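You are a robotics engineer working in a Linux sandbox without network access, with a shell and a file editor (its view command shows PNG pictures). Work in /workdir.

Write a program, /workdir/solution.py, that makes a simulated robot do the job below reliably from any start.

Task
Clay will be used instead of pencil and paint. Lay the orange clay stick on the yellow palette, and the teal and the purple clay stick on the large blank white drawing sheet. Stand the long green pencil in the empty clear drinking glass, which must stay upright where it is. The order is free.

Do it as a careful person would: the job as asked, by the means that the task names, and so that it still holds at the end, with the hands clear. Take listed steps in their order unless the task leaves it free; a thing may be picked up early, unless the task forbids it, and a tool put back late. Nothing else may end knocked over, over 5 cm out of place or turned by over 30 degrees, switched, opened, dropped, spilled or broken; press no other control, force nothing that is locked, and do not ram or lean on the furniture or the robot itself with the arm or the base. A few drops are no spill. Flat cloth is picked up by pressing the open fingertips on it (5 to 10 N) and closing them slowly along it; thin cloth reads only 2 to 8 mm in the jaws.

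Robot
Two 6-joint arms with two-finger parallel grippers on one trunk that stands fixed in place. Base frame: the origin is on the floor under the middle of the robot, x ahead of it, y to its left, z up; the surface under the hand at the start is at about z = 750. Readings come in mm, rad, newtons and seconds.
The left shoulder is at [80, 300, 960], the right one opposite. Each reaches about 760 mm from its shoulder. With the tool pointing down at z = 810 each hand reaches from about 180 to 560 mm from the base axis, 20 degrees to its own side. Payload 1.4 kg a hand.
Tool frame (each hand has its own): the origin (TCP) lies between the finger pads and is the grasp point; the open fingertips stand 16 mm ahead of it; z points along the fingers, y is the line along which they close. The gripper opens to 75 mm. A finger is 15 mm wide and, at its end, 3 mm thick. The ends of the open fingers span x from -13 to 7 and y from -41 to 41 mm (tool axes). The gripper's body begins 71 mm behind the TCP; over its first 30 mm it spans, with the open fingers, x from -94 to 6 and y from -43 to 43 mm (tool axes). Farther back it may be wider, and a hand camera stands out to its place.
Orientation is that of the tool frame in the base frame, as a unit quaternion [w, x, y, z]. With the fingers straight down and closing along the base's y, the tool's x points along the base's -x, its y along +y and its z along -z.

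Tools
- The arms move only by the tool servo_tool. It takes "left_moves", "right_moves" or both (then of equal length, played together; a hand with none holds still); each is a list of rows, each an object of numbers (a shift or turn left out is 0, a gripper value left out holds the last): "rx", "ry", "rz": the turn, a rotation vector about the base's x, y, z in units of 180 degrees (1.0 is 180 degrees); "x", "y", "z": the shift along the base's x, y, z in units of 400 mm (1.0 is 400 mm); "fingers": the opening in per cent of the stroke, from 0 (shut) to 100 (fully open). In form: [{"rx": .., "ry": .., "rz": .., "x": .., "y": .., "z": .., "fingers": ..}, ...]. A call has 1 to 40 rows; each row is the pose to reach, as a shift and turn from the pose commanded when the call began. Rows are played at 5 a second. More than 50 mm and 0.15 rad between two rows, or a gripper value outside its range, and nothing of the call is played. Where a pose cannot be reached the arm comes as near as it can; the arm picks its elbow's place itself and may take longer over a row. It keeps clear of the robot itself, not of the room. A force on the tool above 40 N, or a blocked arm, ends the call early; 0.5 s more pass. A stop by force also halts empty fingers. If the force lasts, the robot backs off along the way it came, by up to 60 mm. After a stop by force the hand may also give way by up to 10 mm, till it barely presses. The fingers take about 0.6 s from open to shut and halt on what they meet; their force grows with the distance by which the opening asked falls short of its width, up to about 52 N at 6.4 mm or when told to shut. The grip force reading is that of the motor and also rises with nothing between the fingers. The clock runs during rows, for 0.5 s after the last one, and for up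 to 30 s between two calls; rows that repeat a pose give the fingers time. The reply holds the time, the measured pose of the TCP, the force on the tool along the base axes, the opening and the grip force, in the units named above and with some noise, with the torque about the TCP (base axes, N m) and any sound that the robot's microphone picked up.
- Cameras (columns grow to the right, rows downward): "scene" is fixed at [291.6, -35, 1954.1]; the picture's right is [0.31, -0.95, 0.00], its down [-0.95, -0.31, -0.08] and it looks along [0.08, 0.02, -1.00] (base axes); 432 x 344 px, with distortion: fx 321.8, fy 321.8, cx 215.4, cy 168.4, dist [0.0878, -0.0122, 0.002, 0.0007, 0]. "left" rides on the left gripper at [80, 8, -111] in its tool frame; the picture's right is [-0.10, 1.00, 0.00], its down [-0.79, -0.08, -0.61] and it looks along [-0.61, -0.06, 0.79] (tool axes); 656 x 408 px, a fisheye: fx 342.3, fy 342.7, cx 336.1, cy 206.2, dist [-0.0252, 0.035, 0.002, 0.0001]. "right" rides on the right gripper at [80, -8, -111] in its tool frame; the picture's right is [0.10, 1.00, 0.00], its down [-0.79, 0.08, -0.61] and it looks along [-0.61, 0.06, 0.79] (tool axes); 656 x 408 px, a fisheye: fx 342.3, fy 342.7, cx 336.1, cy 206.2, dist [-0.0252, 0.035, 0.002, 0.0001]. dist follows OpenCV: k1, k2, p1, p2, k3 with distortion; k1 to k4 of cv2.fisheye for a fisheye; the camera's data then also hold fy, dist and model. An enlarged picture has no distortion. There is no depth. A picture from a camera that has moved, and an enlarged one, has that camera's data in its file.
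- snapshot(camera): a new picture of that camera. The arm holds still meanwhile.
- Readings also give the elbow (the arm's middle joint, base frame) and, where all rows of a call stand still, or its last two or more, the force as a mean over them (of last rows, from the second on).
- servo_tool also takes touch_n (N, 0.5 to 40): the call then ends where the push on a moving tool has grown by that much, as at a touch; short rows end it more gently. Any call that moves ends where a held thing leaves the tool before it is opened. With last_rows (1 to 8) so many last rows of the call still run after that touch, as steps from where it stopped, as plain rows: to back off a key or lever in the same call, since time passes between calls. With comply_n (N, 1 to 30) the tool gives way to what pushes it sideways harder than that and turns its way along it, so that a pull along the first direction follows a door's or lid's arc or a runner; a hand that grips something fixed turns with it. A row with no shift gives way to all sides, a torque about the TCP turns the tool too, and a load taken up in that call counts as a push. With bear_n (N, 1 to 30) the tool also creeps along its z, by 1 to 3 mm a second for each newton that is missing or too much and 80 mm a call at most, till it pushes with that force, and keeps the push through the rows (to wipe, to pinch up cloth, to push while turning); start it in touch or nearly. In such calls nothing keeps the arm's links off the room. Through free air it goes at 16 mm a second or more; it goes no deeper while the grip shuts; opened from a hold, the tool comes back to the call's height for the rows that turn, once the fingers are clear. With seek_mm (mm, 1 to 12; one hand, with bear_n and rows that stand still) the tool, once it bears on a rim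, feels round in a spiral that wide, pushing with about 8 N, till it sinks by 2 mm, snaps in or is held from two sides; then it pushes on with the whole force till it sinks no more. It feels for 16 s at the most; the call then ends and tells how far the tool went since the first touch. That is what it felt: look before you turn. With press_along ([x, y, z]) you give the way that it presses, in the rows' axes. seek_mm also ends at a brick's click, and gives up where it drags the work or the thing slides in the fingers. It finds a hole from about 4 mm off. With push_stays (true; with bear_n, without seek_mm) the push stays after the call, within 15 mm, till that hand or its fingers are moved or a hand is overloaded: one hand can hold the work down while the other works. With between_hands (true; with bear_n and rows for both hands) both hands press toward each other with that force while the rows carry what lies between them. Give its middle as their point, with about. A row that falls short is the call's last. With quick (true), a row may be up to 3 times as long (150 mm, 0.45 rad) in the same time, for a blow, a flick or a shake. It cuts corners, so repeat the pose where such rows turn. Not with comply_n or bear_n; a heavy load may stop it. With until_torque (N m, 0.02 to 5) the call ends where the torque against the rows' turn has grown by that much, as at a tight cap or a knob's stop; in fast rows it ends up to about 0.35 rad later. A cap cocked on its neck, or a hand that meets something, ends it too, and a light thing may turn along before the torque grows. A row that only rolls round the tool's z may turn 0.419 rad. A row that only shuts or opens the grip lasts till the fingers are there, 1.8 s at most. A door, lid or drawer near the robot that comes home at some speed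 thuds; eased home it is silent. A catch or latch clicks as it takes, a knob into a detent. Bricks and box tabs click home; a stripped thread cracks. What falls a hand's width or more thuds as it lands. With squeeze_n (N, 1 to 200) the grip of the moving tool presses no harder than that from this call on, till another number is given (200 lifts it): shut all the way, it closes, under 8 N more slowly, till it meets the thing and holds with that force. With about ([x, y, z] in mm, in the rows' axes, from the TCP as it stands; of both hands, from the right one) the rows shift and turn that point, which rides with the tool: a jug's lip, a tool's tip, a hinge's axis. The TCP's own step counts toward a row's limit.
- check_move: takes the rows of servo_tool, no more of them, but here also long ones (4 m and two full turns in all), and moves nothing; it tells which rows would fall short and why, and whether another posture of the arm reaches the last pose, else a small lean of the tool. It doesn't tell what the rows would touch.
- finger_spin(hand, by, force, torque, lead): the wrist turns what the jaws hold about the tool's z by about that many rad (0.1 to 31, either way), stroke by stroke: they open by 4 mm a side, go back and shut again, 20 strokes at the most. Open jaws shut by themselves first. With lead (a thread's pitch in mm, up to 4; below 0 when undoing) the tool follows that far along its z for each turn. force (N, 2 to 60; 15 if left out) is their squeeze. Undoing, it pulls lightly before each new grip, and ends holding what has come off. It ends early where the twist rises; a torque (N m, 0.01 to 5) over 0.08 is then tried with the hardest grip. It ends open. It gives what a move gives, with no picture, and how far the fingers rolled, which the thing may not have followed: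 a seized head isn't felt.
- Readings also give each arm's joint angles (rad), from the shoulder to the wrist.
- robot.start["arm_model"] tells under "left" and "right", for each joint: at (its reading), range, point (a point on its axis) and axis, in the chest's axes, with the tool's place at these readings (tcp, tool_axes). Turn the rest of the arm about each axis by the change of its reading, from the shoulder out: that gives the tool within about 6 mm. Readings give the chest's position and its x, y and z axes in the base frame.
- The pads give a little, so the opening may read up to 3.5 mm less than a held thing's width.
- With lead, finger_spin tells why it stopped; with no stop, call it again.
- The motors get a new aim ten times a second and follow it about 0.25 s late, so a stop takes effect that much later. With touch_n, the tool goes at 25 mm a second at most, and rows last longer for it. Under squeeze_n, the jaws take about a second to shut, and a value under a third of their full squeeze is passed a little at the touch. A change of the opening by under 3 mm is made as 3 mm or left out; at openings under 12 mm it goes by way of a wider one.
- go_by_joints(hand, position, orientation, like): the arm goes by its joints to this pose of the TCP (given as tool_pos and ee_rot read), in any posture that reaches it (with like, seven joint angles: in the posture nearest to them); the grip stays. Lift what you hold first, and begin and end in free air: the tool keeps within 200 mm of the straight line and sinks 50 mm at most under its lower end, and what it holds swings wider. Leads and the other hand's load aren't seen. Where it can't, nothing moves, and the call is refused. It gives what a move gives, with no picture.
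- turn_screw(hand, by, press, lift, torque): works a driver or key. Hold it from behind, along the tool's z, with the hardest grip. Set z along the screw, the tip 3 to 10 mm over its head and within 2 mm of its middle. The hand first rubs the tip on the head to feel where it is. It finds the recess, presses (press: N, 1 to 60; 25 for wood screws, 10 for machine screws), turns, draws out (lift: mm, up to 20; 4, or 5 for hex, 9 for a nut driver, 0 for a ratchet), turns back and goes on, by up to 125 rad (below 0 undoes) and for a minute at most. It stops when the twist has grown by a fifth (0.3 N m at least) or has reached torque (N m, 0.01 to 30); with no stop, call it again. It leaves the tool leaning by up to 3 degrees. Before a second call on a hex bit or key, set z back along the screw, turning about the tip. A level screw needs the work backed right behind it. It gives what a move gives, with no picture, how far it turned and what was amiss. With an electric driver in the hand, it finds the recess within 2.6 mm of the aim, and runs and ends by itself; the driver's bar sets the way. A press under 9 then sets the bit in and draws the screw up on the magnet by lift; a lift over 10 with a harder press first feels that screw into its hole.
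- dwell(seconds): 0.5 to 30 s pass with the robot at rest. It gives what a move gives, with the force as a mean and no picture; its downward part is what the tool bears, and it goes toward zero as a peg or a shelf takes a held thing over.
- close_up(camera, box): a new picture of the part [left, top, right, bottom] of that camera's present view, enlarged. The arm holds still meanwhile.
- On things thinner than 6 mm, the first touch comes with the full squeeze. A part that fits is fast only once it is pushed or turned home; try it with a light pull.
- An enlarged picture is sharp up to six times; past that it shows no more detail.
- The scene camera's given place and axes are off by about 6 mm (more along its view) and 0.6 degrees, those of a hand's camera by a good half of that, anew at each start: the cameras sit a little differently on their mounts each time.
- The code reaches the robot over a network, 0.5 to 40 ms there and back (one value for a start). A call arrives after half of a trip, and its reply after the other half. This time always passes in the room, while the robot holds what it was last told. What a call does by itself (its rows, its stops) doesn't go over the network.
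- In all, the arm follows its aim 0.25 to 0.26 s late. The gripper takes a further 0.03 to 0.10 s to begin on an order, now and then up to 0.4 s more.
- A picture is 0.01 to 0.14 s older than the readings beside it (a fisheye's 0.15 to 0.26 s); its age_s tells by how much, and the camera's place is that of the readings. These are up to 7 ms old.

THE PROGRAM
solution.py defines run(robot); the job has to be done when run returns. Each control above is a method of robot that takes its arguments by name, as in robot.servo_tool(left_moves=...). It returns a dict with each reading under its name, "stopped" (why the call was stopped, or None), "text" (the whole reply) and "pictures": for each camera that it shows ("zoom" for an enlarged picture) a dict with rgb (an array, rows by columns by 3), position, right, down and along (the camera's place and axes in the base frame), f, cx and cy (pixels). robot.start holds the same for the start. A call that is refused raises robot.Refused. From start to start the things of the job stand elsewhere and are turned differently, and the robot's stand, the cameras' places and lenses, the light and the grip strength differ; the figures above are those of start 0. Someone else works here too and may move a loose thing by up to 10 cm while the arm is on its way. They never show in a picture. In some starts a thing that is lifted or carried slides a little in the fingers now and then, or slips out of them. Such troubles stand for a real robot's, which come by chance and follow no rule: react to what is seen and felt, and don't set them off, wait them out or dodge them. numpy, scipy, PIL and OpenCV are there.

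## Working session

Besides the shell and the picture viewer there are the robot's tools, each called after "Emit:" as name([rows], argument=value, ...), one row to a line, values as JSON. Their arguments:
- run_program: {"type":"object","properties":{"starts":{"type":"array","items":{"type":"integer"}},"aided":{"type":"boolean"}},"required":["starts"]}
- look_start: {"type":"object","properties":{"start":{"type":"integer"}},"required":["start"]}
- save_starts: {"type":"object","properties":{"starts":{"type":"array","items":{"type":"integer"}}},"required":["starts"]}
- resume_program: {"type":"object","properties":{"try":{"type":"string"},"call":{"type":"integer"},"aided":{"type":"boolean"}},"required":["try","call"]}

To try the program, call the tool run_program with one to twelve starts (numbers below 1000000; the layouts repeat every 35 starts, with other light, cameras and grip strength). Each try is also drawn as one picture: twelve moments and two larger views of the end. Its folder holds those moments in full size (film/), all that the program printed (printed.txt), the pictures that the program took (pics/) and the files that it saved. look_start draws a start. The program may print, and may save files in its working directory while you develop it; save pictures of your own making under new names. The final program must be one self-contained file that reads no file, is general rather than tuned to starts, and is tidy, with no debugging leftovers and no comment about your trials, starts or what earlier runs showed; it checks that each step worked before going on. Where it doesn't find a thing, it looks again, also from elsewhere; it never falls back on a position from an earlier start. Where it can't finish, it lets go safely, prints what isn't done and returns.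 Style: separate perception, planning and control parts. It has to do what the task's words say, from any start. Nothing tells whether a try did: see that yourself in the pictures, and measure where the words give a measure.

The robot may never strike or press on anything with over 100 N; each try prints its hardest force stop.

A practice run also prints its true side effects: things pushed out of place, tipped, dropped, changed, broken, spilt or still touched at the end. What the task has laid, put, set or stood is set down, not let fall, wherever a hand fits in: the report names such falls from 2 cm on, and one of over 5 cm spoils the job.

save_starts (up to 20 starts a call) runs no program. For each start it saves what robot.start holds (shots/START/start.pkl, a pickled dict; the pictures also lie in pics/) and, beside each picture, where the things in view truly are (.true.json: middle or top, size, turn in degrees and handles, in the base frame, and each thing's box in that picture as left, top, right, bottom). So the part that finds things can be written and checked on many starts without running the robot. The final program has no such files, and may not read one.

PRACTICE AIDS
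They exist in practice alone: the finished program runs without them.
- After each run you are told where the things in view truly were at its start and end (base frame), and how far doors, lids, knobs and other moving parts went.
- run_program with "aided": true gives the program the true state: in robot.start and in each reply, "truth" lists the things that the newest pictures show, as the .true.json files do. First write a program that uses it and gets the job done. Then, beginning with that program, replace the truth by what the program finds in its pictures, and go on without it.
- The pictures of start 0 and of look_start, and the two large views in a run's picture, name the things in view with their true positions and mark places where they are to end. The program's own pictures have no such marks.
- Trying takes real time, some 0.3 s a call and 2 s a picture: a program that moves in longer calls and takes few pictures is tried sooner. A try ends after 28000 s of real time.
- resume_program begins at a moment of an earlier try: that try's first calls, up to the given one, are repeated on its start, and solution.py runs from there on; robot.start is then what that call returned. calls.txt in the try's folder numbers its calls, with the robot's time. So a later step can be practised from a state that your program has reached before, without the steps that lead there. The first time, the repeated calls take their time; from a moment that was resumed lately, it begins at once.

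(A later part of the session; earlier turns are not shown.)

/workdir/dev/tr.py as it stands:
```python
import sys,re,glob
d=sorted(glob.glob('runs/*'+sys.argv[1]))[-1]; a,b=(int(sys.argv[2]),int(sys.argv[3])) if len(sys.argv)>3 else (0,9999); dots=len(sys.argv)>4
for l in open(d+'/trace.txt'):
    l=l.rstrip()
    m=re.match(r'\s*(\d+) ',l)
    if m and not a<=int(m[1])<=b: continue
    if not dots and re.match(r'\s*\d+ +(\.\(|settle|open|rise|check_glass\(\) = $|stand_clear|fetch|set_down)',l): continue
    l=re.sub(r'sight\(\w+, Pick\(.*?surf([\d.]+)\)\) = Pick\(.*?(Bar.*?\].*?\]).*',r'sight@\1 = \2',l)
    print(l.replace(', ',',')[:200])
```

Emit:
run_program(starts=[84,86,89,102,139,92,107,90,101,93])

```text
start 84: the program ran to its end; ended at 232 s after 219 calls; force stops 0; side effects: none; picture: runs/012_start84/film.png
truly, at the start (base frame, mm): clay stick middle [474.0, -205.0, 755.0]; paint palette middle [298.0, -343.0, 756.0], turned -177.0 degrees; clay stick middle [587.0, 21.0, 755.0]; drawing sheet middle [410.0, 99.0, 750.0], its own corners [[585.0, 147.0, 750.0], [423.0, 281.0, 750.0], [234.0, 52.0, 750.0], [396.0, -82.0, 750.0]], 100% lying open; clay stick middle [516.0, 276.0, 755.0]; pencil middle [470.0, -142.0, 753.0], turned -46.0 degrees; water glass middle [591.0, -105.0, 816.0], turned 176.0 degrees; mobile phone middle [305.0, -153.0, 754.0], turned 142.0 degrees; phone power button middle [273.0, -174.0, 754.0], slid to -0.0 (shut 0.0, open 1.0); water jug middle [589.0, -405.0, 815.0], turned 175.0 degrees; phone volume button middle [250.0, -155.0, 754.0], slid to -0.0 (shut 0.0, open 1.0); paint box middle [700.0, -269.0, 758.0], turned 47.0 degrees; modelling clay box middle [717.0, 231.0, 760.0],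 turned 140.0 degrees; pale paper sheet middle [757.0, 141.0, 750.0], its own corners [[935.0, 105.0, 750.0], [850.0, 297.0, 750.0], [579.0, 176.0, 750.0], [664.0, -16.0, 750.0]], 100% lying open; clay box flap middle [778.0, 180.0, 759.0], turned to 0.0 degrees (shut 0.0, open 170.0); art brush middle [803.0, -293.0, 755.0], turned 47.0 degrees
truly, at the end (base frame, mm): clay stick middle [322.0, -331.0, 767.0]; paint palette middle [298.0, -343.0, 756.0], turned -177.0 degrees; clay stick middle [423.0, 105.0, 755.0]; drawing sheet middle [418.0, 112.0, 750.0], its own corners [[597.0, 146.0, 751.0], [446.0, 292.0, 750.0], [239.0, 78.0, 750.0], [390.0, -68.0, 750.0]], 100% lying open; clay stick middle [467.0, 172.0, 755.0]; pencil middle [587.0, -121.0, 847.0], turned 99.0 degrees; water glass middle [591.0, -105.0, 816.0], turned 176.0 degrees; phone volume button middle [250.0, -155.0, 754.0], slid to -0.0 (shut 0.0, open 1.0); mobile phone middle [305.0, -153.0, 754.0], turned 142.0 degrees; water jug middle [589.0, -405.0, 815.0], turned 175.0 degrees
truly, parts that move: phone power button slides from 0 (shut) to 1 (open) mm: -0 at the start, -0 to -0 on the way, -0 at the end; phone volume button slides from 0 (shut) to 1 (open) mm: -0 at the start, -0 to -0 on the way, -0 at the end; clay box flap turns from 0 (shut) to 170 (open) degrees: 0 at the start, 0 to 0 on the way, 0 at the end; clay tray slides from 0 (shut) to 150 (open) mm: -0 at the start, -0 to -0 on the way, -0 at the end
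calls 219 real 472s

start 86: the program ran to its end; ended at 316 s after 237 calls; force stops 0; side effects: none; picture: runs/012_start86/film.png
truly, at the start (base frame, mm): clay stick middle [474.0, -205.0, 755.0]; paint palette middle [306.0, -350.0, 756.0], turned 131.0 degrees; clay stick middle [587.0, 21.0, 755.0]; drawing sheet middle [410.0, 99.0, 750.0], its own corners [[585.0, 147.0, 750.0], [423.0, 281.0, 750.0], [234.0, 52.0, 750.0], [396.0, -82.0, 750.0]], 100% lying open; clay stick middle [516.0, 276.0, 755.0]; pencil middle [465.0, -54.0, 753.0], turned 56.0 degrees; water glass middle [581.0, -93.0, 816.0], turned -83.0 degrees; mobile phone middle [305.0, -153.0, 754.0], turned 142.0 degrees; phone power button middle [273.0, -174.0, 754.0], slid to -0.0 (shut 0.0, open 1.0); water jug middle [589.0, -405.0, 815.0], turned 175.0 degrees; phone volume button middle [250.0, -155.0, 754.0], slid to -0.0 (shut 0.0, open 1.0); paint box middle [700.0, -269.0, 758.0], turned 47.0 degrees; modelling clay box middle [717.0, 231.0, 760.0], turned 140.0 degrees; clay tray middle [717.0, 230.0, 754.0], slid to -0.0 (shut 0.0, open 150.0); pale paper sheet middle [757.0, 141.0, 750.0], its own corners [[935.0, 105.0, 750.0], [850.0, 297.0, 750.0], [579.0, 176.0, 750.0], [664.0, -16.0, 750.0]], 100% lying open; clay box flap middle [778.0, 180.0, 759.0], turned to 0.0 degrees (shut 0.0, open 170.0)
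truly, at the end (base frame, mm): clay stick middle [319.0, -350.0, 767.0]; paint palette middle [306.0, -350.0, 756.0], turned 131.0 degrees; clay stick middle [394.0, 86.0, 755.0]; drawing sheet middle [410.0, 93.0, 750.0], its own corners [[581.0, 155.0, 750.0], [409.0, 275.0, 750.0], [240.0, 30.0, 750.0], [412.0, -89.0, 750.0]], 100% lying open; clay stick middle [425.0, 148.0, 755.0]; pencil middle [582.0, -111.0, 848.0], turned -88.0 degrees; water glass middle [581.0, -93.0, 816.0], turned -83.0 degrees; phone volume button middle [250.0, -155.0, 754.0], slid to -0.0 (shut 0.0, open 1.0); mobile phone middle [305.0, -153.0, 754.0], turned 142.0 degrees; water jug middle [589.0, -405.0, 815.0], turned 175.0 degrees
truly, parts that move: phone power button slides from 0 (shut) to 1 (open) mm: -0 at the start, -0 to -0 on the way, -0 at the end; phone volume button slides from 0 (shut) to 1 (open) mm: -0 at the start, -0 to -0 on the way, -0 at the end; clay tray slides from 0 (shut) to 150 (open) mm: -0 at the start, -0 to -0 on the way, -0 at the end; clay box flap turns from 0 (shut) to 170 (open) degrees: 0 at the start, 0 to 0 on the way, 0 at the end
Looking again, as the teal clay stick lies elsewhere than expected.
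calls 237 real 578s

start 89: the program ran to its end; ended at 242 s after 237 calls; force stops 0; side effects: none; picture: runs/012_start89/film.png
truly, at the start (base frame, mm): clay stick middle [474.0, -276.0, 755.0]; paint palette middle [278.0, -407.0, 756.0], turned -135.0 degrees; clay stick middle [587.0, -50.0, 755.0]; drawing sheet middle [410.0, 29.0, 750.0], its own corners [[585.0, 76.0, 750.0], [423.0, 210.0, 750.0], [234.0, -19.0, 750.0], [396.0, -153.0, 750.0]], 100% lying open; clay stick middle [516.0, 205.0, 755.0]; pencil middle [452.0, -136.0, 753.0], turned -134.0 degrees; water glass middle [584.0, -156.0, 816.0], turned -42.0 degrees; mobile phone middle [305.0, -224.0, 754.0], turned 142.0 degrees; phone power button middle [273.0, -244.0, 754.0], slid to -0.0 (shut 0.0, open 1.0); phone volume button middle [250.0, -226.0, 754.0], slid to -0.0 (shut 0.0, open 1.0); water jug middle [589.0, -476.0, 815.0], turned 175.0 degrees; paint box middle [700.0, -340.0, 758.0], turned 47.0 degrees; modelling clay box middle [717.0, 160.0, 760.0], turned 140.0 degrees; clay tray middle [717.0, 160.0, 754.0], slid to -0.0 (shut 0.0, open 150.0); art brush middle [803.0, -364.0, 755.0], turned 47.0 degrees; clay box flap middle [778.0, 109.0, 759.0], turned to 0.0 degrees (shut 0.0, open 170.0)
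truly, at the end (base frame, mm): clay stick middle [278.0, -402.0, 767.0]; paint palette middle [279.0, -408.0, 756.0], turned -135.0 degrees; clay stick middle [425.0, 46.0, 755.0]; drawing sheet middle [416.0, 25.0, 750.0], its own corners [[591.0, 72.0, 750.0], [430.0, 206.0, 750.0], [240.0, -23.0, 750.0], [402.0, -156.0, 750.0]], 100% lying open; clay stick middle [466.0, 91.0, 755.0]; pencil middle [579.0, -167.0, 846.0], turned -120.0 degrees; water glass middle [584.0, -156.0, 816.0], turned -42.0 degrees; phone volume button middle [250.0, -226.0, 754.0], slid to -0.0 (shut 0.0, open 1.0); mobile phone middle [305.0, -224.0, 754.0], turned 142.0 degrees; water jug middle [589.0, -476.0, 815.0], turned 175.0 degrees
truly, parts that move: phone power button slides from 0 (shut) to 1 (open) mm: -0 at the start, -0 to -0 on the way, -0 at the end; phone volume button slides from 0 (shut) to 1 (open) mm: -0 at the start, -0 to -0 on the way, -0 at the end; clay tray slides from 0 (shut) to 150 (open) mm: -0 at the start, -0 to -0 on the way, -0 at the end; clay box flap turns from 0 (shut) to 170 (open) degrees: 0 at the start, 0 to 0 on the way, 0 at the end
Looking again, as the teal clay stick lies elsewhere than expected.
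calls 237 real 500s

start 102: the program ran to its end; ended at 431 s after 390 calls; force stops 0; side effects: none; picture: runs/012_start102/film.png
truly, at the start (base frame, mm): clay stick middle [474.0, -205.0, 755.0]; paint palette middle [307.0, -361.0, 756.0], turned 164.0 degrees; clay stick middle [587.0, 21.0, 755.0]; drawing sheet middle [410.0, 99.0, 750.0], its own corners [[585.0, 147.0, 750.0], [423.0, 281.0, 750.0], [234.0, 52.0, 750.0], [396.0, -82.0, 750.0]], 100% lying open; clay stick middle [516.0, 276.0, 755.0]; pencil middle [471.0, -139.0, 753.0], turned 150.0 degrees; water glass middle [576.0, -115.0, 816.0], turned -44.0 degrees; mobile phone middle [305.0, -153.0, 754.0], turned 142.0 degrees; phone power button middle [273.0, -174.0, 754.0], slid to -0.0 (shut 0.0, open 1.0); water jug middle [589.0, -405.0, 815.0], turned 175.0 degrees; phone volume button middle [250.0, -155.0, 754.0], slid to -0.0 (shut 0.0, open 1.0); paint box middle [700.0, -269.0, 758.0], turned 47.0 degrees; modelling clay box middle [717.0, 231.0, 760.0], turned 140.0 degrees; pale paper sheet middle [757.0, 141.0, 750.0], its own corners [[935.0, 105.0, 750.0], [850.0, 297.0, 750.0], [579.0, 176.0, 750.0], [664.0, -16.0, 750.0]], 100% lying open; clay box flap middle [778.0, 180.0, 759.0], turned to 0.0 degrees (shut 0.0, open 170.0); art brush middle [803.0, -293.0, 755.0], turned 47.0 degrees
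truly, at the end (base frame, mm): clay stick middle [326.0, -358.0, 767.0]; paint palette middle [309.0, -361.0, 756.0], turned 164.0 degrees; clay stick middle [407.0, 98.0, 755.0]; drawing sheet middle [418.0, 101.0, 750.0], its own corners [[595.0, 145.0, 750.0], [436.0, 282.0, 750.0], [242.0, 57.0, 750.0], [401.0, -80.0, 750.0]], 100% lying open; clay stick middle [449.0, 153.0, 755.0]; pencil middle [562.0, -105.0, 848.0], turned 130.0 degrees; water glass middle [576.0, -115.0, 816.0], turned -44.0 degrees; mobile phone middle [305.0, -153.0, 754.0], turned 142.0 degrees
truly, parts that move: phone power button slides from 0 (shut) to 1 (open) mm: -0 at the start, -0 to -0 on the way, -0 at the end; phone volume button slides from 0 (shut) to 1 (open) mm: -0 at the start, -0 to -0 on the way, -0 at the end; clay box flap turns from 0 (shut) to 170 (open) degrees: 0 at the start, 0 to 0 on the way, 0 at the end; clay tray slides from 0 (shut) to 150 (open) mm: -0 at the start, -0 to -0 on the way, -0 at the end
Looking again, as the teal clay stick lies elsewhere than expected.
Looking again, as the pencil does not come to rest over the glass.
Looking again, as there is no clear way.
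Looking again, as there is no clear way.
Looking again, as the pencil does not come to rest over the glass.
Looking again, as there is no clear way.
Looking again, as there is no clear way.
Looking again, as the pencil does not come to rest over the glass.
calls 390 real 801s

start 139: the program ran to its end; ended at 461 s after 295 calls; force stops 0; side effects: none; picture: runs/012_start139/film.png
truly, at the start (base frame, mm): clay stick middle [480.0, 240.0, 755.0]; paint palette middle [428.0, -21.0, 756.0], turned 1.0 degrees; clay stick middle [400.0, 480.0, 755.0]; drawing sheet middle [219.0, 410.0, 750.0], its own corners [[310.0, 568.0, 750.0], [101.0, 548.0, 750.0], [129.0, 252.0, 750.0], [338.0, 272.0, 750.0]], 100% lying open; clay stick middle [170.0, 610.0, 755.0]; pencil middle [488.0, 273.0, 753.0], turned 0.0 degrees; water glass middle [455.0, 406.0, 816.0], turned 97.0 degrees; mobile phone middle [324.0, 157.0, 754.0], turned -173.0 degrees; phone power button middle [316.0, 121.0, 754.0], slid to -0.0 (shut 0.0, open 1.0); phone volume button middle [286.0, 117.0, 754.0], slid to -0.0 (shut 0.0, open 1.0); sketch book middle [430.0, -542.0, 959.0], turned 92.0 degrees; sketch book middle [460.0, -548.0, 941.0], turned 90.0 degrees; water jug middle [703.0, 180.0, 815.0], turned -140.0 degrees; paint box middle [685.0, 355.0, 758.0], turned 92.0 degrees; paper sheet middle [516.0, 629.0, 751.0], its own corners [[635.0, 767.0, 750.0], [425.0, 787.0, 751.0], [399.0, 491.0, 755.0], [607.0, 471.0, 750.0]], 100% lying open; paper sheet middle [580.0, 605.0, 750.0], its own corners [[704.0, 738.0, 750.0], [496.0, 767.0, 751.0], [455.0, 473.0, 750.0], [663.0, 444.0, 750.0]], 100% lying open
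truly, at the end (base frame, mm): clay stick middle [430.0, -21.0, 767.0]; paint palette middle [428.0, -21.0, 756.0], turned 1.0 degrees; clay stick middle [266.0, 395.0, 755.0]; drawing sheet middle [222.0, 414.0, 750.0], its own corners [[310.0, 573.0, 750.0], [101.0, 550.0, 750.0], [133.0, 255.0, 750.0], [342.0, 277.0, 750.0]], 100% lying open; clay stick middle [191.0, 499.0, 755.0]; pencil middle [471.0, 411.0, 847.0], turned -150.0 degrees; water glass middle [455.0, 406.0, 816.0], turned 97.0 degrees; sea shell middle [185.0, -525.0, 946.0], turned 98.0 degrees; mobile phone middle [324.0, 157.0, 754.0], turned -173.0 degrees; modelling clay box middle [344.0, 720.0, 760.0], turned -175.0 degrees; clay tray middle [344.0, 720.0, 754.0], slid to -0.0 (shut 0.0, open 150.0); pale paper sheet middle [436.0, 685.0, 750.0], its own corners [[587.0, 786.0, 750.0], [391.0, 861.0, 750.0], [284.0, 584.0, 750.0], [480.0, 508.0, 750.0]], 100% lying open; sketch book middle [430.0, -542.0, 959.0], turned 92.0 degrees; clay stick middle [380.0, 738.0, 758.0]; clay box flap middle [423.0, 727.0, 759.0], turned to 0.0 degrees (shut 0.0, open 170.0); paper sheet middle [516.0, 629.0, 751.0], its own corners [[635.0, 767.0, 750.0], [425.0, 787.0, 751.0], [399.0, 492.0, 758.0], [607.0, 471.0, 750.0]], 100% lying open
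truly, parts that move: phone power button slides from 0 (shut) to 1 (open) mm: -0 at the start, -0 to -0 on the way, -0 at the end; phone volume button slides from 0 (shut) to 1 (open) mm: -0 at the start, -0 to -0 on the way, -0 at the end; clay tray slides from 0 (shut) to 150 (open) mm: -0 at the start, -0 to -0 on the way, -0 at the end; clay box flap turns from 0 (shut) to 170 (open) degrees: 0 at the start, 0 to 0 on the way, 0 at the end
Looking again, as the orange clay stick lies elsewhere than expected.
Looking again, as the teal clay stick lies elsewhere than expected.
Looking again, as the pencil lies elsewhere than expected.
calls 295 real 745s

start 92: the program ran to its end; ended at 271 s after 221 calls; force stops 0; side effects: none; picture: runs/012_start92/film.png
truly, at the start (base frame, mm): clay stick middle [480.0, 240.0, 755.0]; paint palette middle [389.0, 22.0, 756.0], turned -76.0 degrees; clay stick middle [400.0, 480.0, 755.0]; drawing sheet middle [219.0, 410.0, 750.0], its own corners [[310.0, 568.0, 750.0], [101.0, 548.0, 750.0], [129.0, 252.0, 750.0], [338.0, 272.0, 750.0]], 100% lying open; clay stick middle [170.0, 610.0, 755.0]; pencil middle [473.0, 278.0, 753.0], turned 172.0 degrees; water glass middle [540.0, 379.0, 816.0], turned 56.0 degrees; mobile phone middle [324.0, 157.0, 754.0], turned -173.0 degrees; phone power button middle [316.0, 121.0, 754.0], slid to -0.0 (shut 0.0, open 1.0); sketch book middle [430.0, -542.0, 959.0], turned 92.0 degrees; sketch book middle [460.0, -548.0, 941.0], turned 90.0 degrees; water jug middle [703.0, 180.0, 815.0], turned -140.0 degrees; paint box middle [685.0, 355.0, 758.0], turned 92.0 degrees; paper sheet middle [516.0, 629.0, 751.0], its own corners [[635.0, 767.0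, 750.0], [425.0, 787.0, 751.0], [399.0, 491.0, 755.0], [607.0, 471.0, 750.0]], 100% lying open; paper sheet middle [580.0, 605.0, 750.0], its own corners [[704.0, 738.0, 750.0], [496.0, 767.0, 751.0], [455.0, 473.0, 750.0], [663.0, 444.0, 750.0]], 100% lying open; pale paper sheet middle [436.0, 685.0, 750.0], its own corners [[587.0, 786.0, 750.0], [391.0, 861.0, 750.0], [284.0, 584.0, 750.0], [480.0, 508.0, 750.0]], 100% lying open
truly, at the end (base frame, mm): clay stick middle [365.0, 36.0, 767.0]; paint palette middle [389.0, 22.0, 756.0], turned -76.0 degrees; clay stick middle [256.0, 370.0, 755.0]; drawing sheet middle [217.0, 411.0, 750.0], its own corners [[312.0, 566.0, 750.0], [102.0, 552.0, 750.0], [122.0, 256.0, 750.0], [331.0, 269.0, 750.0]], 100% lying open; clay stick middle [219.0, 480.0, 755.0]; pencil middle [523.0, 377.0, 848.0], turned -165.0 degrees; water glass middle [540.0, 379.0, 816.0], turned 56.0 degrees; sea shell middle [185.0, -525.0, 946.0], turned 98.0 degrees; phone volume button middle [286.0, 117.0, 754.0], slid to -0.0 (shut 0.0, open 1.0); mobile phone middle [324.0, 157.0, 754.0], turned -173.0 degrees; jar candle middle [295.0, -530.0, 979.0], turned 180.0 degrees; sketch book middle [430.0, -542.0, 959.0], turned 92.0 degrees; sketch book middle [460.0, -548.0, 941.0], turned 90.0 degrees
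truly, parts that move: phone power button slides from 0 (shut) to 1 (open) mm: -0 at the start, -0 to -0 on the way, -0 at the end; clay tray slides from 0 (shut) to 150 (open) mm: -0 at the start, -0 to -0 on the way, -0 at the end; clay box flap turns from 0 (shut) to 170 (open) degrees: 0 at the start, 0 to 0 on the way, 0 at the end; phone volume button slides from 0 (shut) to 1 (open) mm: -0 at the start, -0 to -0 on the way, -0 at the end
Looking again, as the orange clay stick lies elsewhere than expected.
calls 221 real 468s

start 107: the program ran to its end; ended at 253 s after 219 calls; force stops 0; side effects: none; picture: runs/012_start107/film.png
truly, at the start (base frame, mm): clay stick middle [474.0, -205.0, 755.0]; paint palette middle [372.0, -320.0, 756.0], turned 45.0 degrees; clay stick middle [587.0, 21.0, 755.0]; drawing sheet middle [410.0, 99.0, 750.0], its own corners [[585.0, 147.0, 750.0], [423.0, 281.0, 750.0], [234.0, 52.0, 750.0], [396.0, -82.0, 750.0]], 100% lying open; clay stick middle [516.0, 276.0, 755.0]; pencil middle [545.0, -66.0, 753.0], turned 126.0 degrees; water glass middle [518.0, -159.0, 816.0], turned 116.0 degrees; mobile phone middle [305.0, -153.0, 754.0], turned 142.0 degrees; water jug middle [589.0, -405.0, 815.0], turned 175.0 degrees; phone power button middle [273.0, -174.0, 754.0], slid to -0.0 (shut 0.0, open 1.0); phone volume button middle [250.0, -155.0, 754.0], slid to -0.0 (shut 0.0, open 1.0); paint box middle [700.0, -269.0, 758.0], turned 47.0 degrees; modelling clay box middle [717.0, 231.0, 760.0], turned 140.0 degrees; clay tray middle [717.0, 230.0, 754.0], slid to -0.0 (shut 0.0, open 150.0); pale paper sheet middle [757.0, 141.0, 750.0], its own corners [[935.0, 105.0, 750.0], [850.0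, 297.0, 750.0], [579.0, 176.0, 750.0], [664.0, -16.0, 750.0]], 100% lying open; clay box flap middle [778.0, 180.0, 759.0], turned to 0.0 degrees (shut 0.0, open 170.0)
truly, at the end (base frame, mm): clay stick middle [372.0, -345.0, 767.0]; paint palette middle [372.0, -320.0, 756.0], turned 45.0 degrees; clay stick middle [406.0, 89.0, 755.0]; drawing sheet middle [404.0, 84.0, 750.0], its own corners [[576.0, 143.0, 750.0], [406.0, 266.0, 750.0], [232.0, 25.0, 750.0], [402.0, -98.0, 750.0]], 100% lying open; clay stick middle [461.0, 153.0, 755.0]; pencil middle [520.0, -142.0, 848.0], turned 82.0 degrees; water glass middle [518.0, -159.0, 816.0], turned 116.0 degrees; mobile phone middle [305.0, -153.0, 754.0], turned 142.0 degrees; water jug middle [589.0, -405.0, 815.0], turned 175.0 degrees
truly, parts that move: phone power button slides from 0 (shut) to 1 (open) mm: -0 at the start, -0 to -0 on the way, -0 at the end; phone volume button slides from 0 (shut) to 1 (open) mm: -0 at the start, -0 to -0 on the way, -0 at the end; clay tray slides from 0 (shut) to 150 (open) mm: -0 at the start, -0 to -0 on the way, -0 at the end; clay box flap turns from 0 (shut) to 170 (open) degrees: 0 at the start, 0 to 0 on the way, 0 at the end
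Looking again, as the teal clay stick lies elsewhere than expected.
Looking again, as the orange clay stick lies elsewhere than expected.
calls 219 real 502s

start 90: the program ran to its end; ended at 239 s after 231 calls; force stops 0; side effects: none; picture: runs/012_start90/film.png
truly, at the start (base frame, mm): clay stick middle [509.0, -170.0, 755.0]; paint palette middle [325.0, -295.0, 756.0], turned 74.0 degrees; clay stick middle [622.0, 57.0, 755.0]; drawing sheet middle [445.0, 135.0, 750.0], its own corners [[621.0, 182.0, 750.0], [459.0, 316.0, 750.0], [270.0, 87.0, 750.0], [431.0, -47.0, 750.0]], 100% lying open; clay stick middle [552.0, 311.0, 755.0]; pencil middle [534.0, -16.0, 753.0], turned -163.0 degrees; water glass middle [624.0, -94.0, 816.0], turned -34.0 degrees; phone power button middle [309.0, -138.0, 754.0], slid to -0.0 (shut 0.0, open 1.0); mobile phone middle [340.0, -118.0, 754.0], turned 142.0 degrees; water jug middle [624.0, -370.0, 815.0], turned 175.0 degrees; phone volume button middle [285.0, -120.0, 754.0], slid to -0.0 (shut 0.0, open 1.0); modelling clay box middle [752.0, 266.0, 760.0], turned 140.0 degrees; paint box middle [736.0, -234.0, 758.0], turned 47.0 degrees; clay tray middle [752.0, 266.0, 754.0], slid to -0.0 (shut 0.0, open 150.0); pale paper sheet middle [792.0, 176.0, 750.0], its own corners [[971.0, 140.0, 750.0], [885.0, 332.0, 750.0], [614.0, 212.0, 750.0], [699.0, 20.0, 750.0]], 100% lying open; clay box flap middle [813.0, 215.0, 759.0], turned to 0.0 degrees (shut 0.0, open 170.0)
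truly, at the end (base frame, mm): clay stick middle [346.0, -301.0, 767.0]; paint palette middle [323.0, -294.0, 756.0], turned 74.0 degrees; clay stick middle [455.0, 149.0, 755.0]; drawing sheet middle [451.0, 144.0, 750.0], its own corners [[627.0, 188.0, 751.0], [468.0, 325.0, 750.0], [275.0, 99.0, 750.0], [434.0, -38.0, 750.0]], 100% lying open; clay stick middle [496.0, 200.0, 755.0]; pencil middle [534.0, -19.0, 753.0], turned -164.0 degrees; water glass middle [624.0, -94.0, 816.0], turned -34.0 degrees; mobile phone middle [340.0, -118.0, 754.0], turned 142.0 degrees
truly, parts that move: phone power button slides from 0 (shut) to 1 (open) mm: -0 at the start, -0 to -0 on the way, -0 at the end; phone volume button slides from 0 (shut) to 1 (open) mm: -0 at the start, -0 to -0 on the way, -0 at the end; clay tray slides from 0 (shut) to 150 (open) mm: -0 at the start, -0 to -0 on the way, -0 at the end; clay box flap turns from 0 (shut) to 170 (open) degrees: 0 at the start, 0 to 0 on the way, 0 at the end
Looking again, as there is no clear way.
Looking again, as there is no clear way.
Looking again, as there is no clear way.
Not done: the pencil has not been seen at the glass.
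calls 231 real 528s

start 101: the program ran to its end; ended at 563 s after 390 calls; force stops 0; side effects: none; picture: runs/012_start101/film.png
truly, at the start (base frame, mm): clay stick middle [439.0, -241.0, 755.0]; paint palette middle [295.0, -391.0, 756.0], turned 114.0 degrees; clay stick middle [552.0, -14.0, 755.0]; drawing sheet middle [374.0, 64.0, 750.0], its own corners [[550.0, 112.0, 750.0], [388.0, 245.0, 750.0], [199.0, 16.0, 750.0], [361.0, -117.0, 750.0]], 100% lying open; clay stick middle [481.0, 240.0, 755.0]; pencil middle [446.0, -87.0, 753.0], turned 39.0 degrees; water glass middle [492.0, -161.0, 816.0], turned 32.0 degrees; water jug middle [554.0, -440.0, 815.0], turned 175.0 degrees; mobile phone middle [269.0, -189.0, 754.0], turned 142.0 degrees; phone power button middle [238.0, -209.0, 754.0], slid to -0.0 (shut 0.0, open 1.0); phone volume button middle [215.0, -190.0, 754.0], slid to -0.0 (shut 0.0, open 1.0); paint box middle [665.0, -304.0, 758.0], turned 47.0 degrees; modelling clay box middle [681.0, 195.0, 760.0], turned 140.0 degrees; clay tray middle [682.0, 195.0, 754.0], slid to -0.0 (shut 0.0, open 150.0); clay box flap middle [743.0, 144.0, 759.0], turned to 0.0 degrees (shut 0.0, open 170.0); art brush middle [767.0, -329.0, 755.0], turned 47.0 degrees
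truly, at the end (base frame, mm): clay stick middle [303.0, -392.0, 767.0]; paint palette middle [295.0, -391.0, 756.0], turned 114.0 degrees; clay stick middle [380.0, 71.0, 755.0]; drawing sheet middle [378.0, 61.0, 750.0], its own corners [[555.0, 104.0, 750.0], [397.0, 242.0, 750.0], [201.0, 19.0, 750.0], [358.0, -120.0, 750.0]], 100% lying open; clay stick middle [427.0, 127.0, 755.0]; pencil middle [477.0, -166.0, 847.0], turned 15.0 degrees; water glass middle [492.0, -161.0, 816.0], turned 32.0 degrees; mobile phone middle [269.0, -189.0, 754.0], turned 142.0 degrees; water jug middle [554.0, -440.0, 815.0], turned 175.0 degrees
truly, parts that move: phone power button slides from 0 (shut) to 1 (open) mm: -0 at the start, -0 to -0 on the way, -0 at the end; phone volume button slides from 0 (shut) to 1 (open) mm: -0 at the start, -0 to -0 on the way, -0 at the end; clay tray slides from 0 (shut) to 150 (open) mm: -0 at the start, -0 to -0 on the way, -0 at the end; clay box flap turns from 0 (shut) to 170 (open) degrees: 0 at the start, 0 to 0 on the way, 0 at the end
Looking again, as the teal clay stick lies elsewhere than expected.
Looking again, as the orange clay stick lies elsewhere than expected.
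Looking again, as the pencil lies elsewhere than expected.
Looking again, as the pencil lies elsewhere than expected.
Looking again, as the pencil lies elsewhere than expected.
Looking again, as the pencil lies elsewhere than expected.
calls 390 real 922s

start 93: the program ran to its end; ended at 219 s after 201 calls; force stops 0; side effects: none; picture: runs/012_start93/film.png
truly, at the start (base frame, mm): clay stick middle [474.0, -205.0, 755.0]; paint palette middle [286.0, -343.0, 756.0], turned -1.0 degrees; clay stick middle [587.0, 21.0, 755.0]; drawing sheet middle [410.0, 99.0, 750.0], its own corners [[585.0, 147.0, 750.0], [423.0, 281.0, 750.0], [234.0, 52.0, 750.0], [396.0, -82.0, 750.0]], 100% lying open; clay stick middle [516.0, 276.0, 755.0]; pencil middle [488.0, -100.0, 753.0], turned 51.0 degrees; water glass middle [553.0, -130.0, 816.0], turned 21.0 degrees; water jug middle [589.0, -405.0, 815.0], turned 175.0 degrees; mobile phone middle [305.0, -153.0, 754.0], turned 142.0 degrees; phone power button middle [273.0, -174.0, 754.0], slid to -0.0 (shut 0.0, open 1.0); phone volume button middle [250.0, -155.0, 754.0], slid to -0.0 (shut 0.0, open 1.0); paint box middle [700.0, -269.0, 758.0], turned 47.0 degrees; modelling clay box middle [717.0, 231.0, 760.0], turned 140.0 degrees; clay tray middle [717.0, 230.0, 754.0], slid to -0.0 (shut 0.0, open 150.0); pale paper sheet middle [757.0, 141.0, 750.0], its own corners [[935.0, 105.0, 750.0], [850.0, 297.0, 750.0], [579.0, 176.0, 750.0], [664.0, -16.0, 750.0]], 100% lying open; clay box flap middle [778.0, 180.0, 759.0], turned to 0.0 degrees (shut 0.0, open 170.0)
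truly, at the end (base frame, mm): clay stick middle [273.0, -351.0, 767.0]; paint palette middle [293.0, -339.0, 756.0], turned -1.0 degrees; clay stick middle [421.0, 100.0, 755.0]; drawing sheet middle [417.0, 94.0, 750.0], its own corners [[593.0, 139.0, 750.0], [433.0, 275.0, 750.0], [241.0, 48.0, 750.0], [402.0, -88.0, 750.0]], 100% lying open; clay stick middle [459.0, 145.0, 755.0]; pencil middle [537.0, -128.0, 847.0], turned 7.0 degrees; water glass middle [553.0, -130.0, 816.0], turned 21.0 degrees; phone volume button middle [250.0, -155.0, 754.0], slid to -0.0 (shut 0.0, open 1.0); mobile phone middle [305.0, -153.0, 754.0], turned 142.0 degrees; water jug middle [589.0, -405.0, 815.0], turned 175.0 degrees
truly, parts that move: phone power button slides from 0 (shut) to 1 (open) mm: -0 at the start, -0 to -0 on the way, -0 at the end; phone volume button slides from 0 (shut) to 1 (open) mm: -0 at the start, -0 to -0 on the way, -0 at the end; clay tray slides from 0 (shut) to 150 (open) mm: -0 at the start, -0 to -0 on the way, -0 at the end; clay box flap turns from 0 (shut) to 170 (open) degrees: 0 at the start, 0 to 0 on the way, 0 at the end
calls 201 real 459s
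```

```bash
cd /workdir; python dev/tr.py 012_start90 140 260 | cut -c1-170 | grep -v "survey()\|check_glass" | tail -42; echo; python dev/tr.py 012_start102 170 300 | cut -c1-170 | grep -v "survey()\|check_glass\|find_end" | head -70
```

```text
140   = 0
142   touch_down(P[432.8,166.9,767.3]tilt32,2.0)
150    = -2.5
160  =  or[343.0,-303.0] te[455.0,149.0] pu[496.0,200.0] gr[535.0,-18.0] pa[338.0,-308.0] sh[451.0,142.0] V[622.5,-97.5] V[605.1,-376.9] stands=False
160 choose() = Pick(green,right,cost51.1,c54,Bar[534.8,-17.8,755.0][0.96,0.28,0.0],s-62 p22 r0 y0 m13 surf750.0)
161  travel(right,P[444.0,-44.6,844.4]tilt22)
162   = 0
162  sight@750.0 = Bar[541.9,-19.0,753.5][0.97,0.23,0.0]
166  sight@750.0 = Bar[539.3,-18.5,754.4][0.97,0.23,0.0]
167  touch_down(P[472.8,-34.4,768.3]tilt22,4.5)
176   = -0.5
176  sight@750.3 = Bar[537.1,-18.5,755.2][0.97,0.24,0.0]
177  recalibrate([1.5,2.2,0.2]) =
177  grip(Bar[-56.1,0.0,37.7][-0.93,0.0,0.37]) =  gap 6.4 F 41.9
181 stand_pencil(right)
182  travel(right)
182   !! there is no clear way
182  !! there is no clear way
190  =  or[345.0,-301.0] te[456.0,151.0] pu[497.0,203.0] pa[339.0,-305.0] sh[451.0,146.0] V[623.8,-95.0] V[606.6,-374.7] stands=False
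190 stand_pencil(right)
191  travel(right)
191   !! there is no clear way
191  !! there is no clear way
198  =  or[345.0,-301.0] te[456.0,151.0] pu[497.0,202.0] pa[339.0,-305.0] sh[451.0,146.0] V[623.8,-95.0] V[606.6,-374.8] stands=False
198 stand_pencil(right)
199  travel(right)
199   !! there is no clear way
199  !! there is no clear way
206  =  or[345.0,-301.0] te[456.0,151.0] pu[497.0,203.0] pa[339.0,-305.0] sh[451.0,146.0] V[623.8,-95.0] V[606.6,-374.7] stands=False
206 put_back(right)
206  travel(right,P[472.8,-34.1,807.8]tilt22)
207   = 0
207   touch_down(P[472.8,-34.1,767.8]tilt22,2.0)
215    = 0.0
225  =  or[345.0,-301.0] te[456.0,151.0] pu[497.0,203.0] gr[536.0,-18.0] pa[339.0,-305.0] sh[451.0,146.0] V[623.8,-95.0] V[606.5,-374.6] stands=False
225 choose() =
231  =  or[345.0,-301.0] te[456.0,151.0] pu[497.0,203.0] gr[536.0,-18.0] pa[339.0,-305.0] sh[452.0,144.0] V[623.8,-95.0] V[606.6,-374.6] stands=False
231 choose() =
231 wind_up()

175  =  or[324.0,-363.0] te[409.0,92.0] pu[451.0,147.0] gr[472.0,-146.0] pa[318.0,-350.0] sh[419.0,97.0] V[576.2,-122.5] V[570.4,-413.7] stands=False
175 choose() = Pick(green,right,cost39.1,c86,Bar[472.3,-145.9,755.0][-0.86,0.51,0.0],s62 p-24 r0 y0 m13 surf750.0)
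176  travel(right,P[393.6,-98.9,845.9]tilt24)
177   = 0
177  sight@750.0 = Bar[478.5,-146.4,753.7][-0.87,0.5,0.0]
181  sight@750.2 = Bar[477.9,-144.7,754.0][-0.87,0.5,0.0]
182  touch_down(P[423.1,-113.1,770.4]tilt24,4.5)
192   = -5.1
192  sight@745.4 = Bar[476.8,-142.9,749.6][-0.87,0.5,0.0]
193  recalibrate([4.0,2.3,-5.4]) =
193  grip(Bar[48.2,0.0,39.4][0.91,0.0,0.41]) =  gap 6.8 F 41.1
197 stand_pencil(right)
198  travel(right,P[564.0,-91.4,1079.8]tilt68,P[564.4,-89.4,1079.4]tilt69,P[565.1,-87.4,1079.1]tilt70,P[563.9,-93.5,1080.2]tilt66)
199   = 0
200  measure(right)
201   =  Bar[47.1,1.4,41.7][0.89,0.02,0.45] low [587.6,-115.5,911.2] V[580.7,-119.8]
201  measure(right)
202   =  Bar[47.1,1.3,41.6][0.9,0.02,0.45] low [587.5,-115.6,911.2] V[581.1,-120.2]
202  measure(right)
203   =  Bar[47.1,1.3,41.6][0.9,0.02,0.45] low [587.5,-115.6,911.2] V[580.7,-119.8]
203  measure(right)
204   =  Bar[47.1,1.3,41.6][0.9,0.02,0.44] low [587.5,-115.6,911.2] V[581.1,-120.2]
204  measure(right)
205   =  Bar[47.1,1.3,41.6][0.9,0.02,0.45] low [587.5,-115.6,911.2] V[580.7,-119.8]
205  !! the pencil does not come to rest over the glass
213  =  or[329.0,-361.0] pa[323.0,-348.0] sh[423.0,100.0] V[580.0,-120.0] V[574.6,-411.4] stands=True
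213 stand_pencil(right)
214  travel(right)
214   !! there is no clear way
214  !! there is no clear way
222  =  or[329.0,-361.0] pa[323.0,-348.0] sh[423.0,100.0] V[580.0,-120.0] V[574.6,-411.4] stands=True
222 stand_pencil(right)
223  travel(right)
223   !! there is no clear way
223  !! there is no clear way
231  =  or[329.0,-361.0] pu[455.0,150.0] pa[323.0,-348.0] sh[423.0,100.0] V[580.0,-120.0] V[574.5,-411.3] stands=True
231 put_back(right)
231  travel(right,P[424.9,-112.8,805.3]tilt24)
233   = 0
233   touch_down(P[424.9,-112.8,765.3]tilt24,2.0)
239    = 0.2
248  =  or[329.0,-361.0] te[412.0,94.0] pu[455.0,150.0] gr[477.0,-144.0] pa[323.0,-348.0] sh[424.0,99.0] V[580.0,-120.0] V[574.6,-411.3] stands=False
248 choose() = Pick(green,right,cost39.5,c86,Bar[477.1,-144.4,755.0][-0.86,0.5,0.0],s62 p-24 r0 y0 m13 surf750.0)
249  travel(right,P[397.8,-98.3,845.9]tilt24)
250   = 0
250  sight@750.0 = Bar[479.8,-147.9,753.7][-0.87,0.5,0.0]
255  sight@750.2 = Bar[478.3,-145.9,754.4][-0.87,0.5,0.0]
256  touch_down(P[423.5,-114.5,770.8]tilt24,4.5)
267   = -5.5
267  sight@745.4 = Bar[477.5,-144.0,749.6][-0.87,0.49,0.0]
268  recalibrate([-0.0,-0.3,-5.4]) =
268  grip(Bar[47.8,0.0,39.2][0.91,0.0,0.41]) =  gap 6.8 F 41.9
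272 stand_pencil(right)
273  travel(right,P[563.7,-91.6,1079.4]tilt68,P[564.1,-89.5,1079.0]tilt69,P[564.8,-87.5,1078.7]tilt70,P[563.6,-93.7,1079.8]tilt66)
274   = 0
275  measure(right)
276   =  Bar[46.7,0.9,41.5][0.89,0.02,0.45] low [587.5,-117.3,912.5] V[581.2,-120.7]
276  measure(right)
277   =  Bar[46.7,1.0,41.6][0.89,0.02,0.45] low [587.6,-117.2,912.5] V[580.8,-120.3]
277  measure(right)
278   =  Bar[46.7,0.9,41.6][0.89,0.02,0.45] low [587.6,-117.3,912.5] V[580.4,-120.7]
278  measure(right)
279   =  Bar[46.7,0.9,41.6][0.89,0.02,0.45] low [587.6,-117.3,912.5] V[580.8,-120.3]
279  measure(right)
280   =  Bar[46.7,0.9,41.6][0.89,0.02,0.45] low [587.5,-117.4,912.5] V[580.4,-120.7]
280  !! the pencil does not come to rest over the glass
288  =  or[329.0,-361.0] pa[323.0,-348.0] sh[424.0,99.0] V[580.0,-120.0] V[574.4,-411.6] stands=True
288 stand_pencil(right)
289  travel(right)
289   !! there is no clear way
```

```bash
cd /workdir && python dev/tr.py 012_start101 170 390 | cut -c1-170 | grep -v "survey()\|check_glass\|find_end\|travel" | head -70
```

```text
173  sight@750.2 = Bar[438.6,-239.8,754.9][0.76,-0.65,0.0]
174  touch_down(P[424.9,-229.1,766.5]tilt41,4.5)
181   = 4.4
181  sight@754.3 = Bar[436.6,-239.0,755.4][0.76,-0.65,0.0]
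182  recalibrate([-8.7,2.2,0.4]) =
183  grip(Bar[-3.3,0.0,18.1][-0.77,0.0,0.64]) =  gap 19.2 F 3.8
187 lay_stick(right)
188   = 0
190   touch_down(P[297.6,-374.1,778.8]tilt40,2.0)
197    = 1.4
208  search_for_sheet()
208   overlook([379.0,77.0,750.0],list)
211    = TopView
211   overlook([379.0,77.0,750.0],list)
214    = TopView
214  =  or[297.0,-402.0] te[376.0,82.0] pu[425.0,139.0] gr[443.0,-81.0] pa[308.0,-394.0] sh[373.0,76.0] V[491.2,-157.5] V[545.8,-457.6] stands=False
214 choose() = Pick(green,left,cost43.8,c36,Bar[442.9,-81.0,755.0][-0.78,-0.62,-0.0],s62 p0 r7 y0 m13 surf750.0)
216   = 0
216  sight@750.0 = Bar[433.0,-106.0,753.7][-0.73,-0.68,0.0]
226   search_for_sheet()
226    overlook([372.7,75.9,750.0],list)
229     = TopView
229    overlook([372.7,75.9,750.0],list)
232     = TopView
232   =  gr[443.0,-81.0] or[297.0,-402.0] te[376.0,82.0] pu[425.0,139.0] pa[308.0,-394.0] sh[369.0,76.0] V[491.2,-157.5] V[545.9,-457.6] stands=False
232  recalibrate([-7.3,-28.3,0.0]) =
232  !! the pencil lies elsewhere than expected
241  search_for_sheet()
241   overlook([362.1,47.8,750.0],list)
244    = TopView
244  =  gr[436.0,-109.0] or[290.0,-430.0] te[369.0,54.0] pu[418.0,111.0] pa[300.0,-422.0] sh[358.0,45.0] V[485.0,-185.0] V[538.5,-484.9] stands=False
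244 choose() = Pick(green,right,cost44.2,c22,Bar[435.7,-109.3,755.0][0.78,0.62,0.0],s-62 p40 r0 y0 m13 surf750.0)
246   = 0
246  sight@750.0 = Bar[459.7,-78.8,754.6][0.79,0.62,0.0]
256   search_for_sheet()
256    overlook([358.5,45.0,750.0],list)
259     = TopView
259   =  gr[436.0,-109.0] or[290.0,-430.0] te[369.0,54.0] pu[418.0,111.0] pa[300.0,-422.0] sh[366.0,56.0] V[485.0,-185.0] V[538.8,-485.0] stands=False
259  recalibrate([23.5,31.0,0.0]) =
259  !! the pencil lies elsewhere than expected
267  search_for_sheet()
267   overlook([389.4,86.9,750.0],list)
270    = TopView
270  =  gr[459.0,-78.0] or[314.0,-399.0] te[392.0,85.0] pu[441.0,142.0] pa[324.0,-391.0] sh[385.0,74.0] V[507.5,-155.0] V[562.2,-454.7] stands=False
270 choose() = Pick(green,left,cost45.3,c36,Bar[459.2,-78.2,755.0][-0.78,-0.63,-0.0],s62 p0 r7 y0 m13 surf750.0)
272   = 0
272  sight@750.0 = Bar[433.9,-105.2,753.7][-0.73,-0.68,0.0]
281   search_for_sheet()
281    overlook([385.1,74.4,750.0],list)
284     = TopView
284   =  gr[459.0,-78.0] or[314.0,-399.0] te[392.0,85.0] pu[441.0,142.0] pa[324.0,-391.0] sh[385.0,74.0] V[507.5,-155.0] V[556.2,-454.8] stands=False
284  recalibrate([-22.4,-30.5,0.0]) =
284  !! the pencil lies elsewhere than expected
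292  search_for_sheet()
292   overlook([362.7,43.9,750.0],list)
295    = TopView
295  =  gr[437.0,-109.0] or[291.0,-429.0] te[370.0,54.0] pu[419.0,112.0] pa[302.0,-421.0] sh[357.0,47.0] V[485.0,-185.0] V[539.8,-484.7] stands=False
295 choose() = Pick(green,right,cost46.5,c21,Bar[436.8,-108.7,755.0][0.78,0.62,0.0],s-62 p40 r0 y0 m13 surf750.0)
297   = 0
297  sight@750.0 = Bar[459.5,-80.4,755.6][0.79,0.61,0.0]
307   search_for_sheet()
307    overlook([356.8,47.1,750.0],list)
310     = TopView
310   =  gr[437.0,-109.0] or[291.0,-429.0] te[370.0,54.0] pu[419.0,112.0] pa[302.0,-421.0] sh[364.0,57.0] V[485.0,-185.0] V[539.6,-484.5] stands=False
310  recalibrate([22.1,29.0,0.0]) =
310  !! the pencil lies elsewhere than expected
318  search_for_sheet()
318   overlook([386.1,85.8,750.0],list)
321    = TopView
321  =  gr[459.0,-80.0] or[313.0,-400.0] te[392.0,83.0] pu[441.0,141.0] pa[324.0,-392.0] sh[385.0,74.0] V[507.5,-156.2] V[561.9,-456.4] stands=False
```

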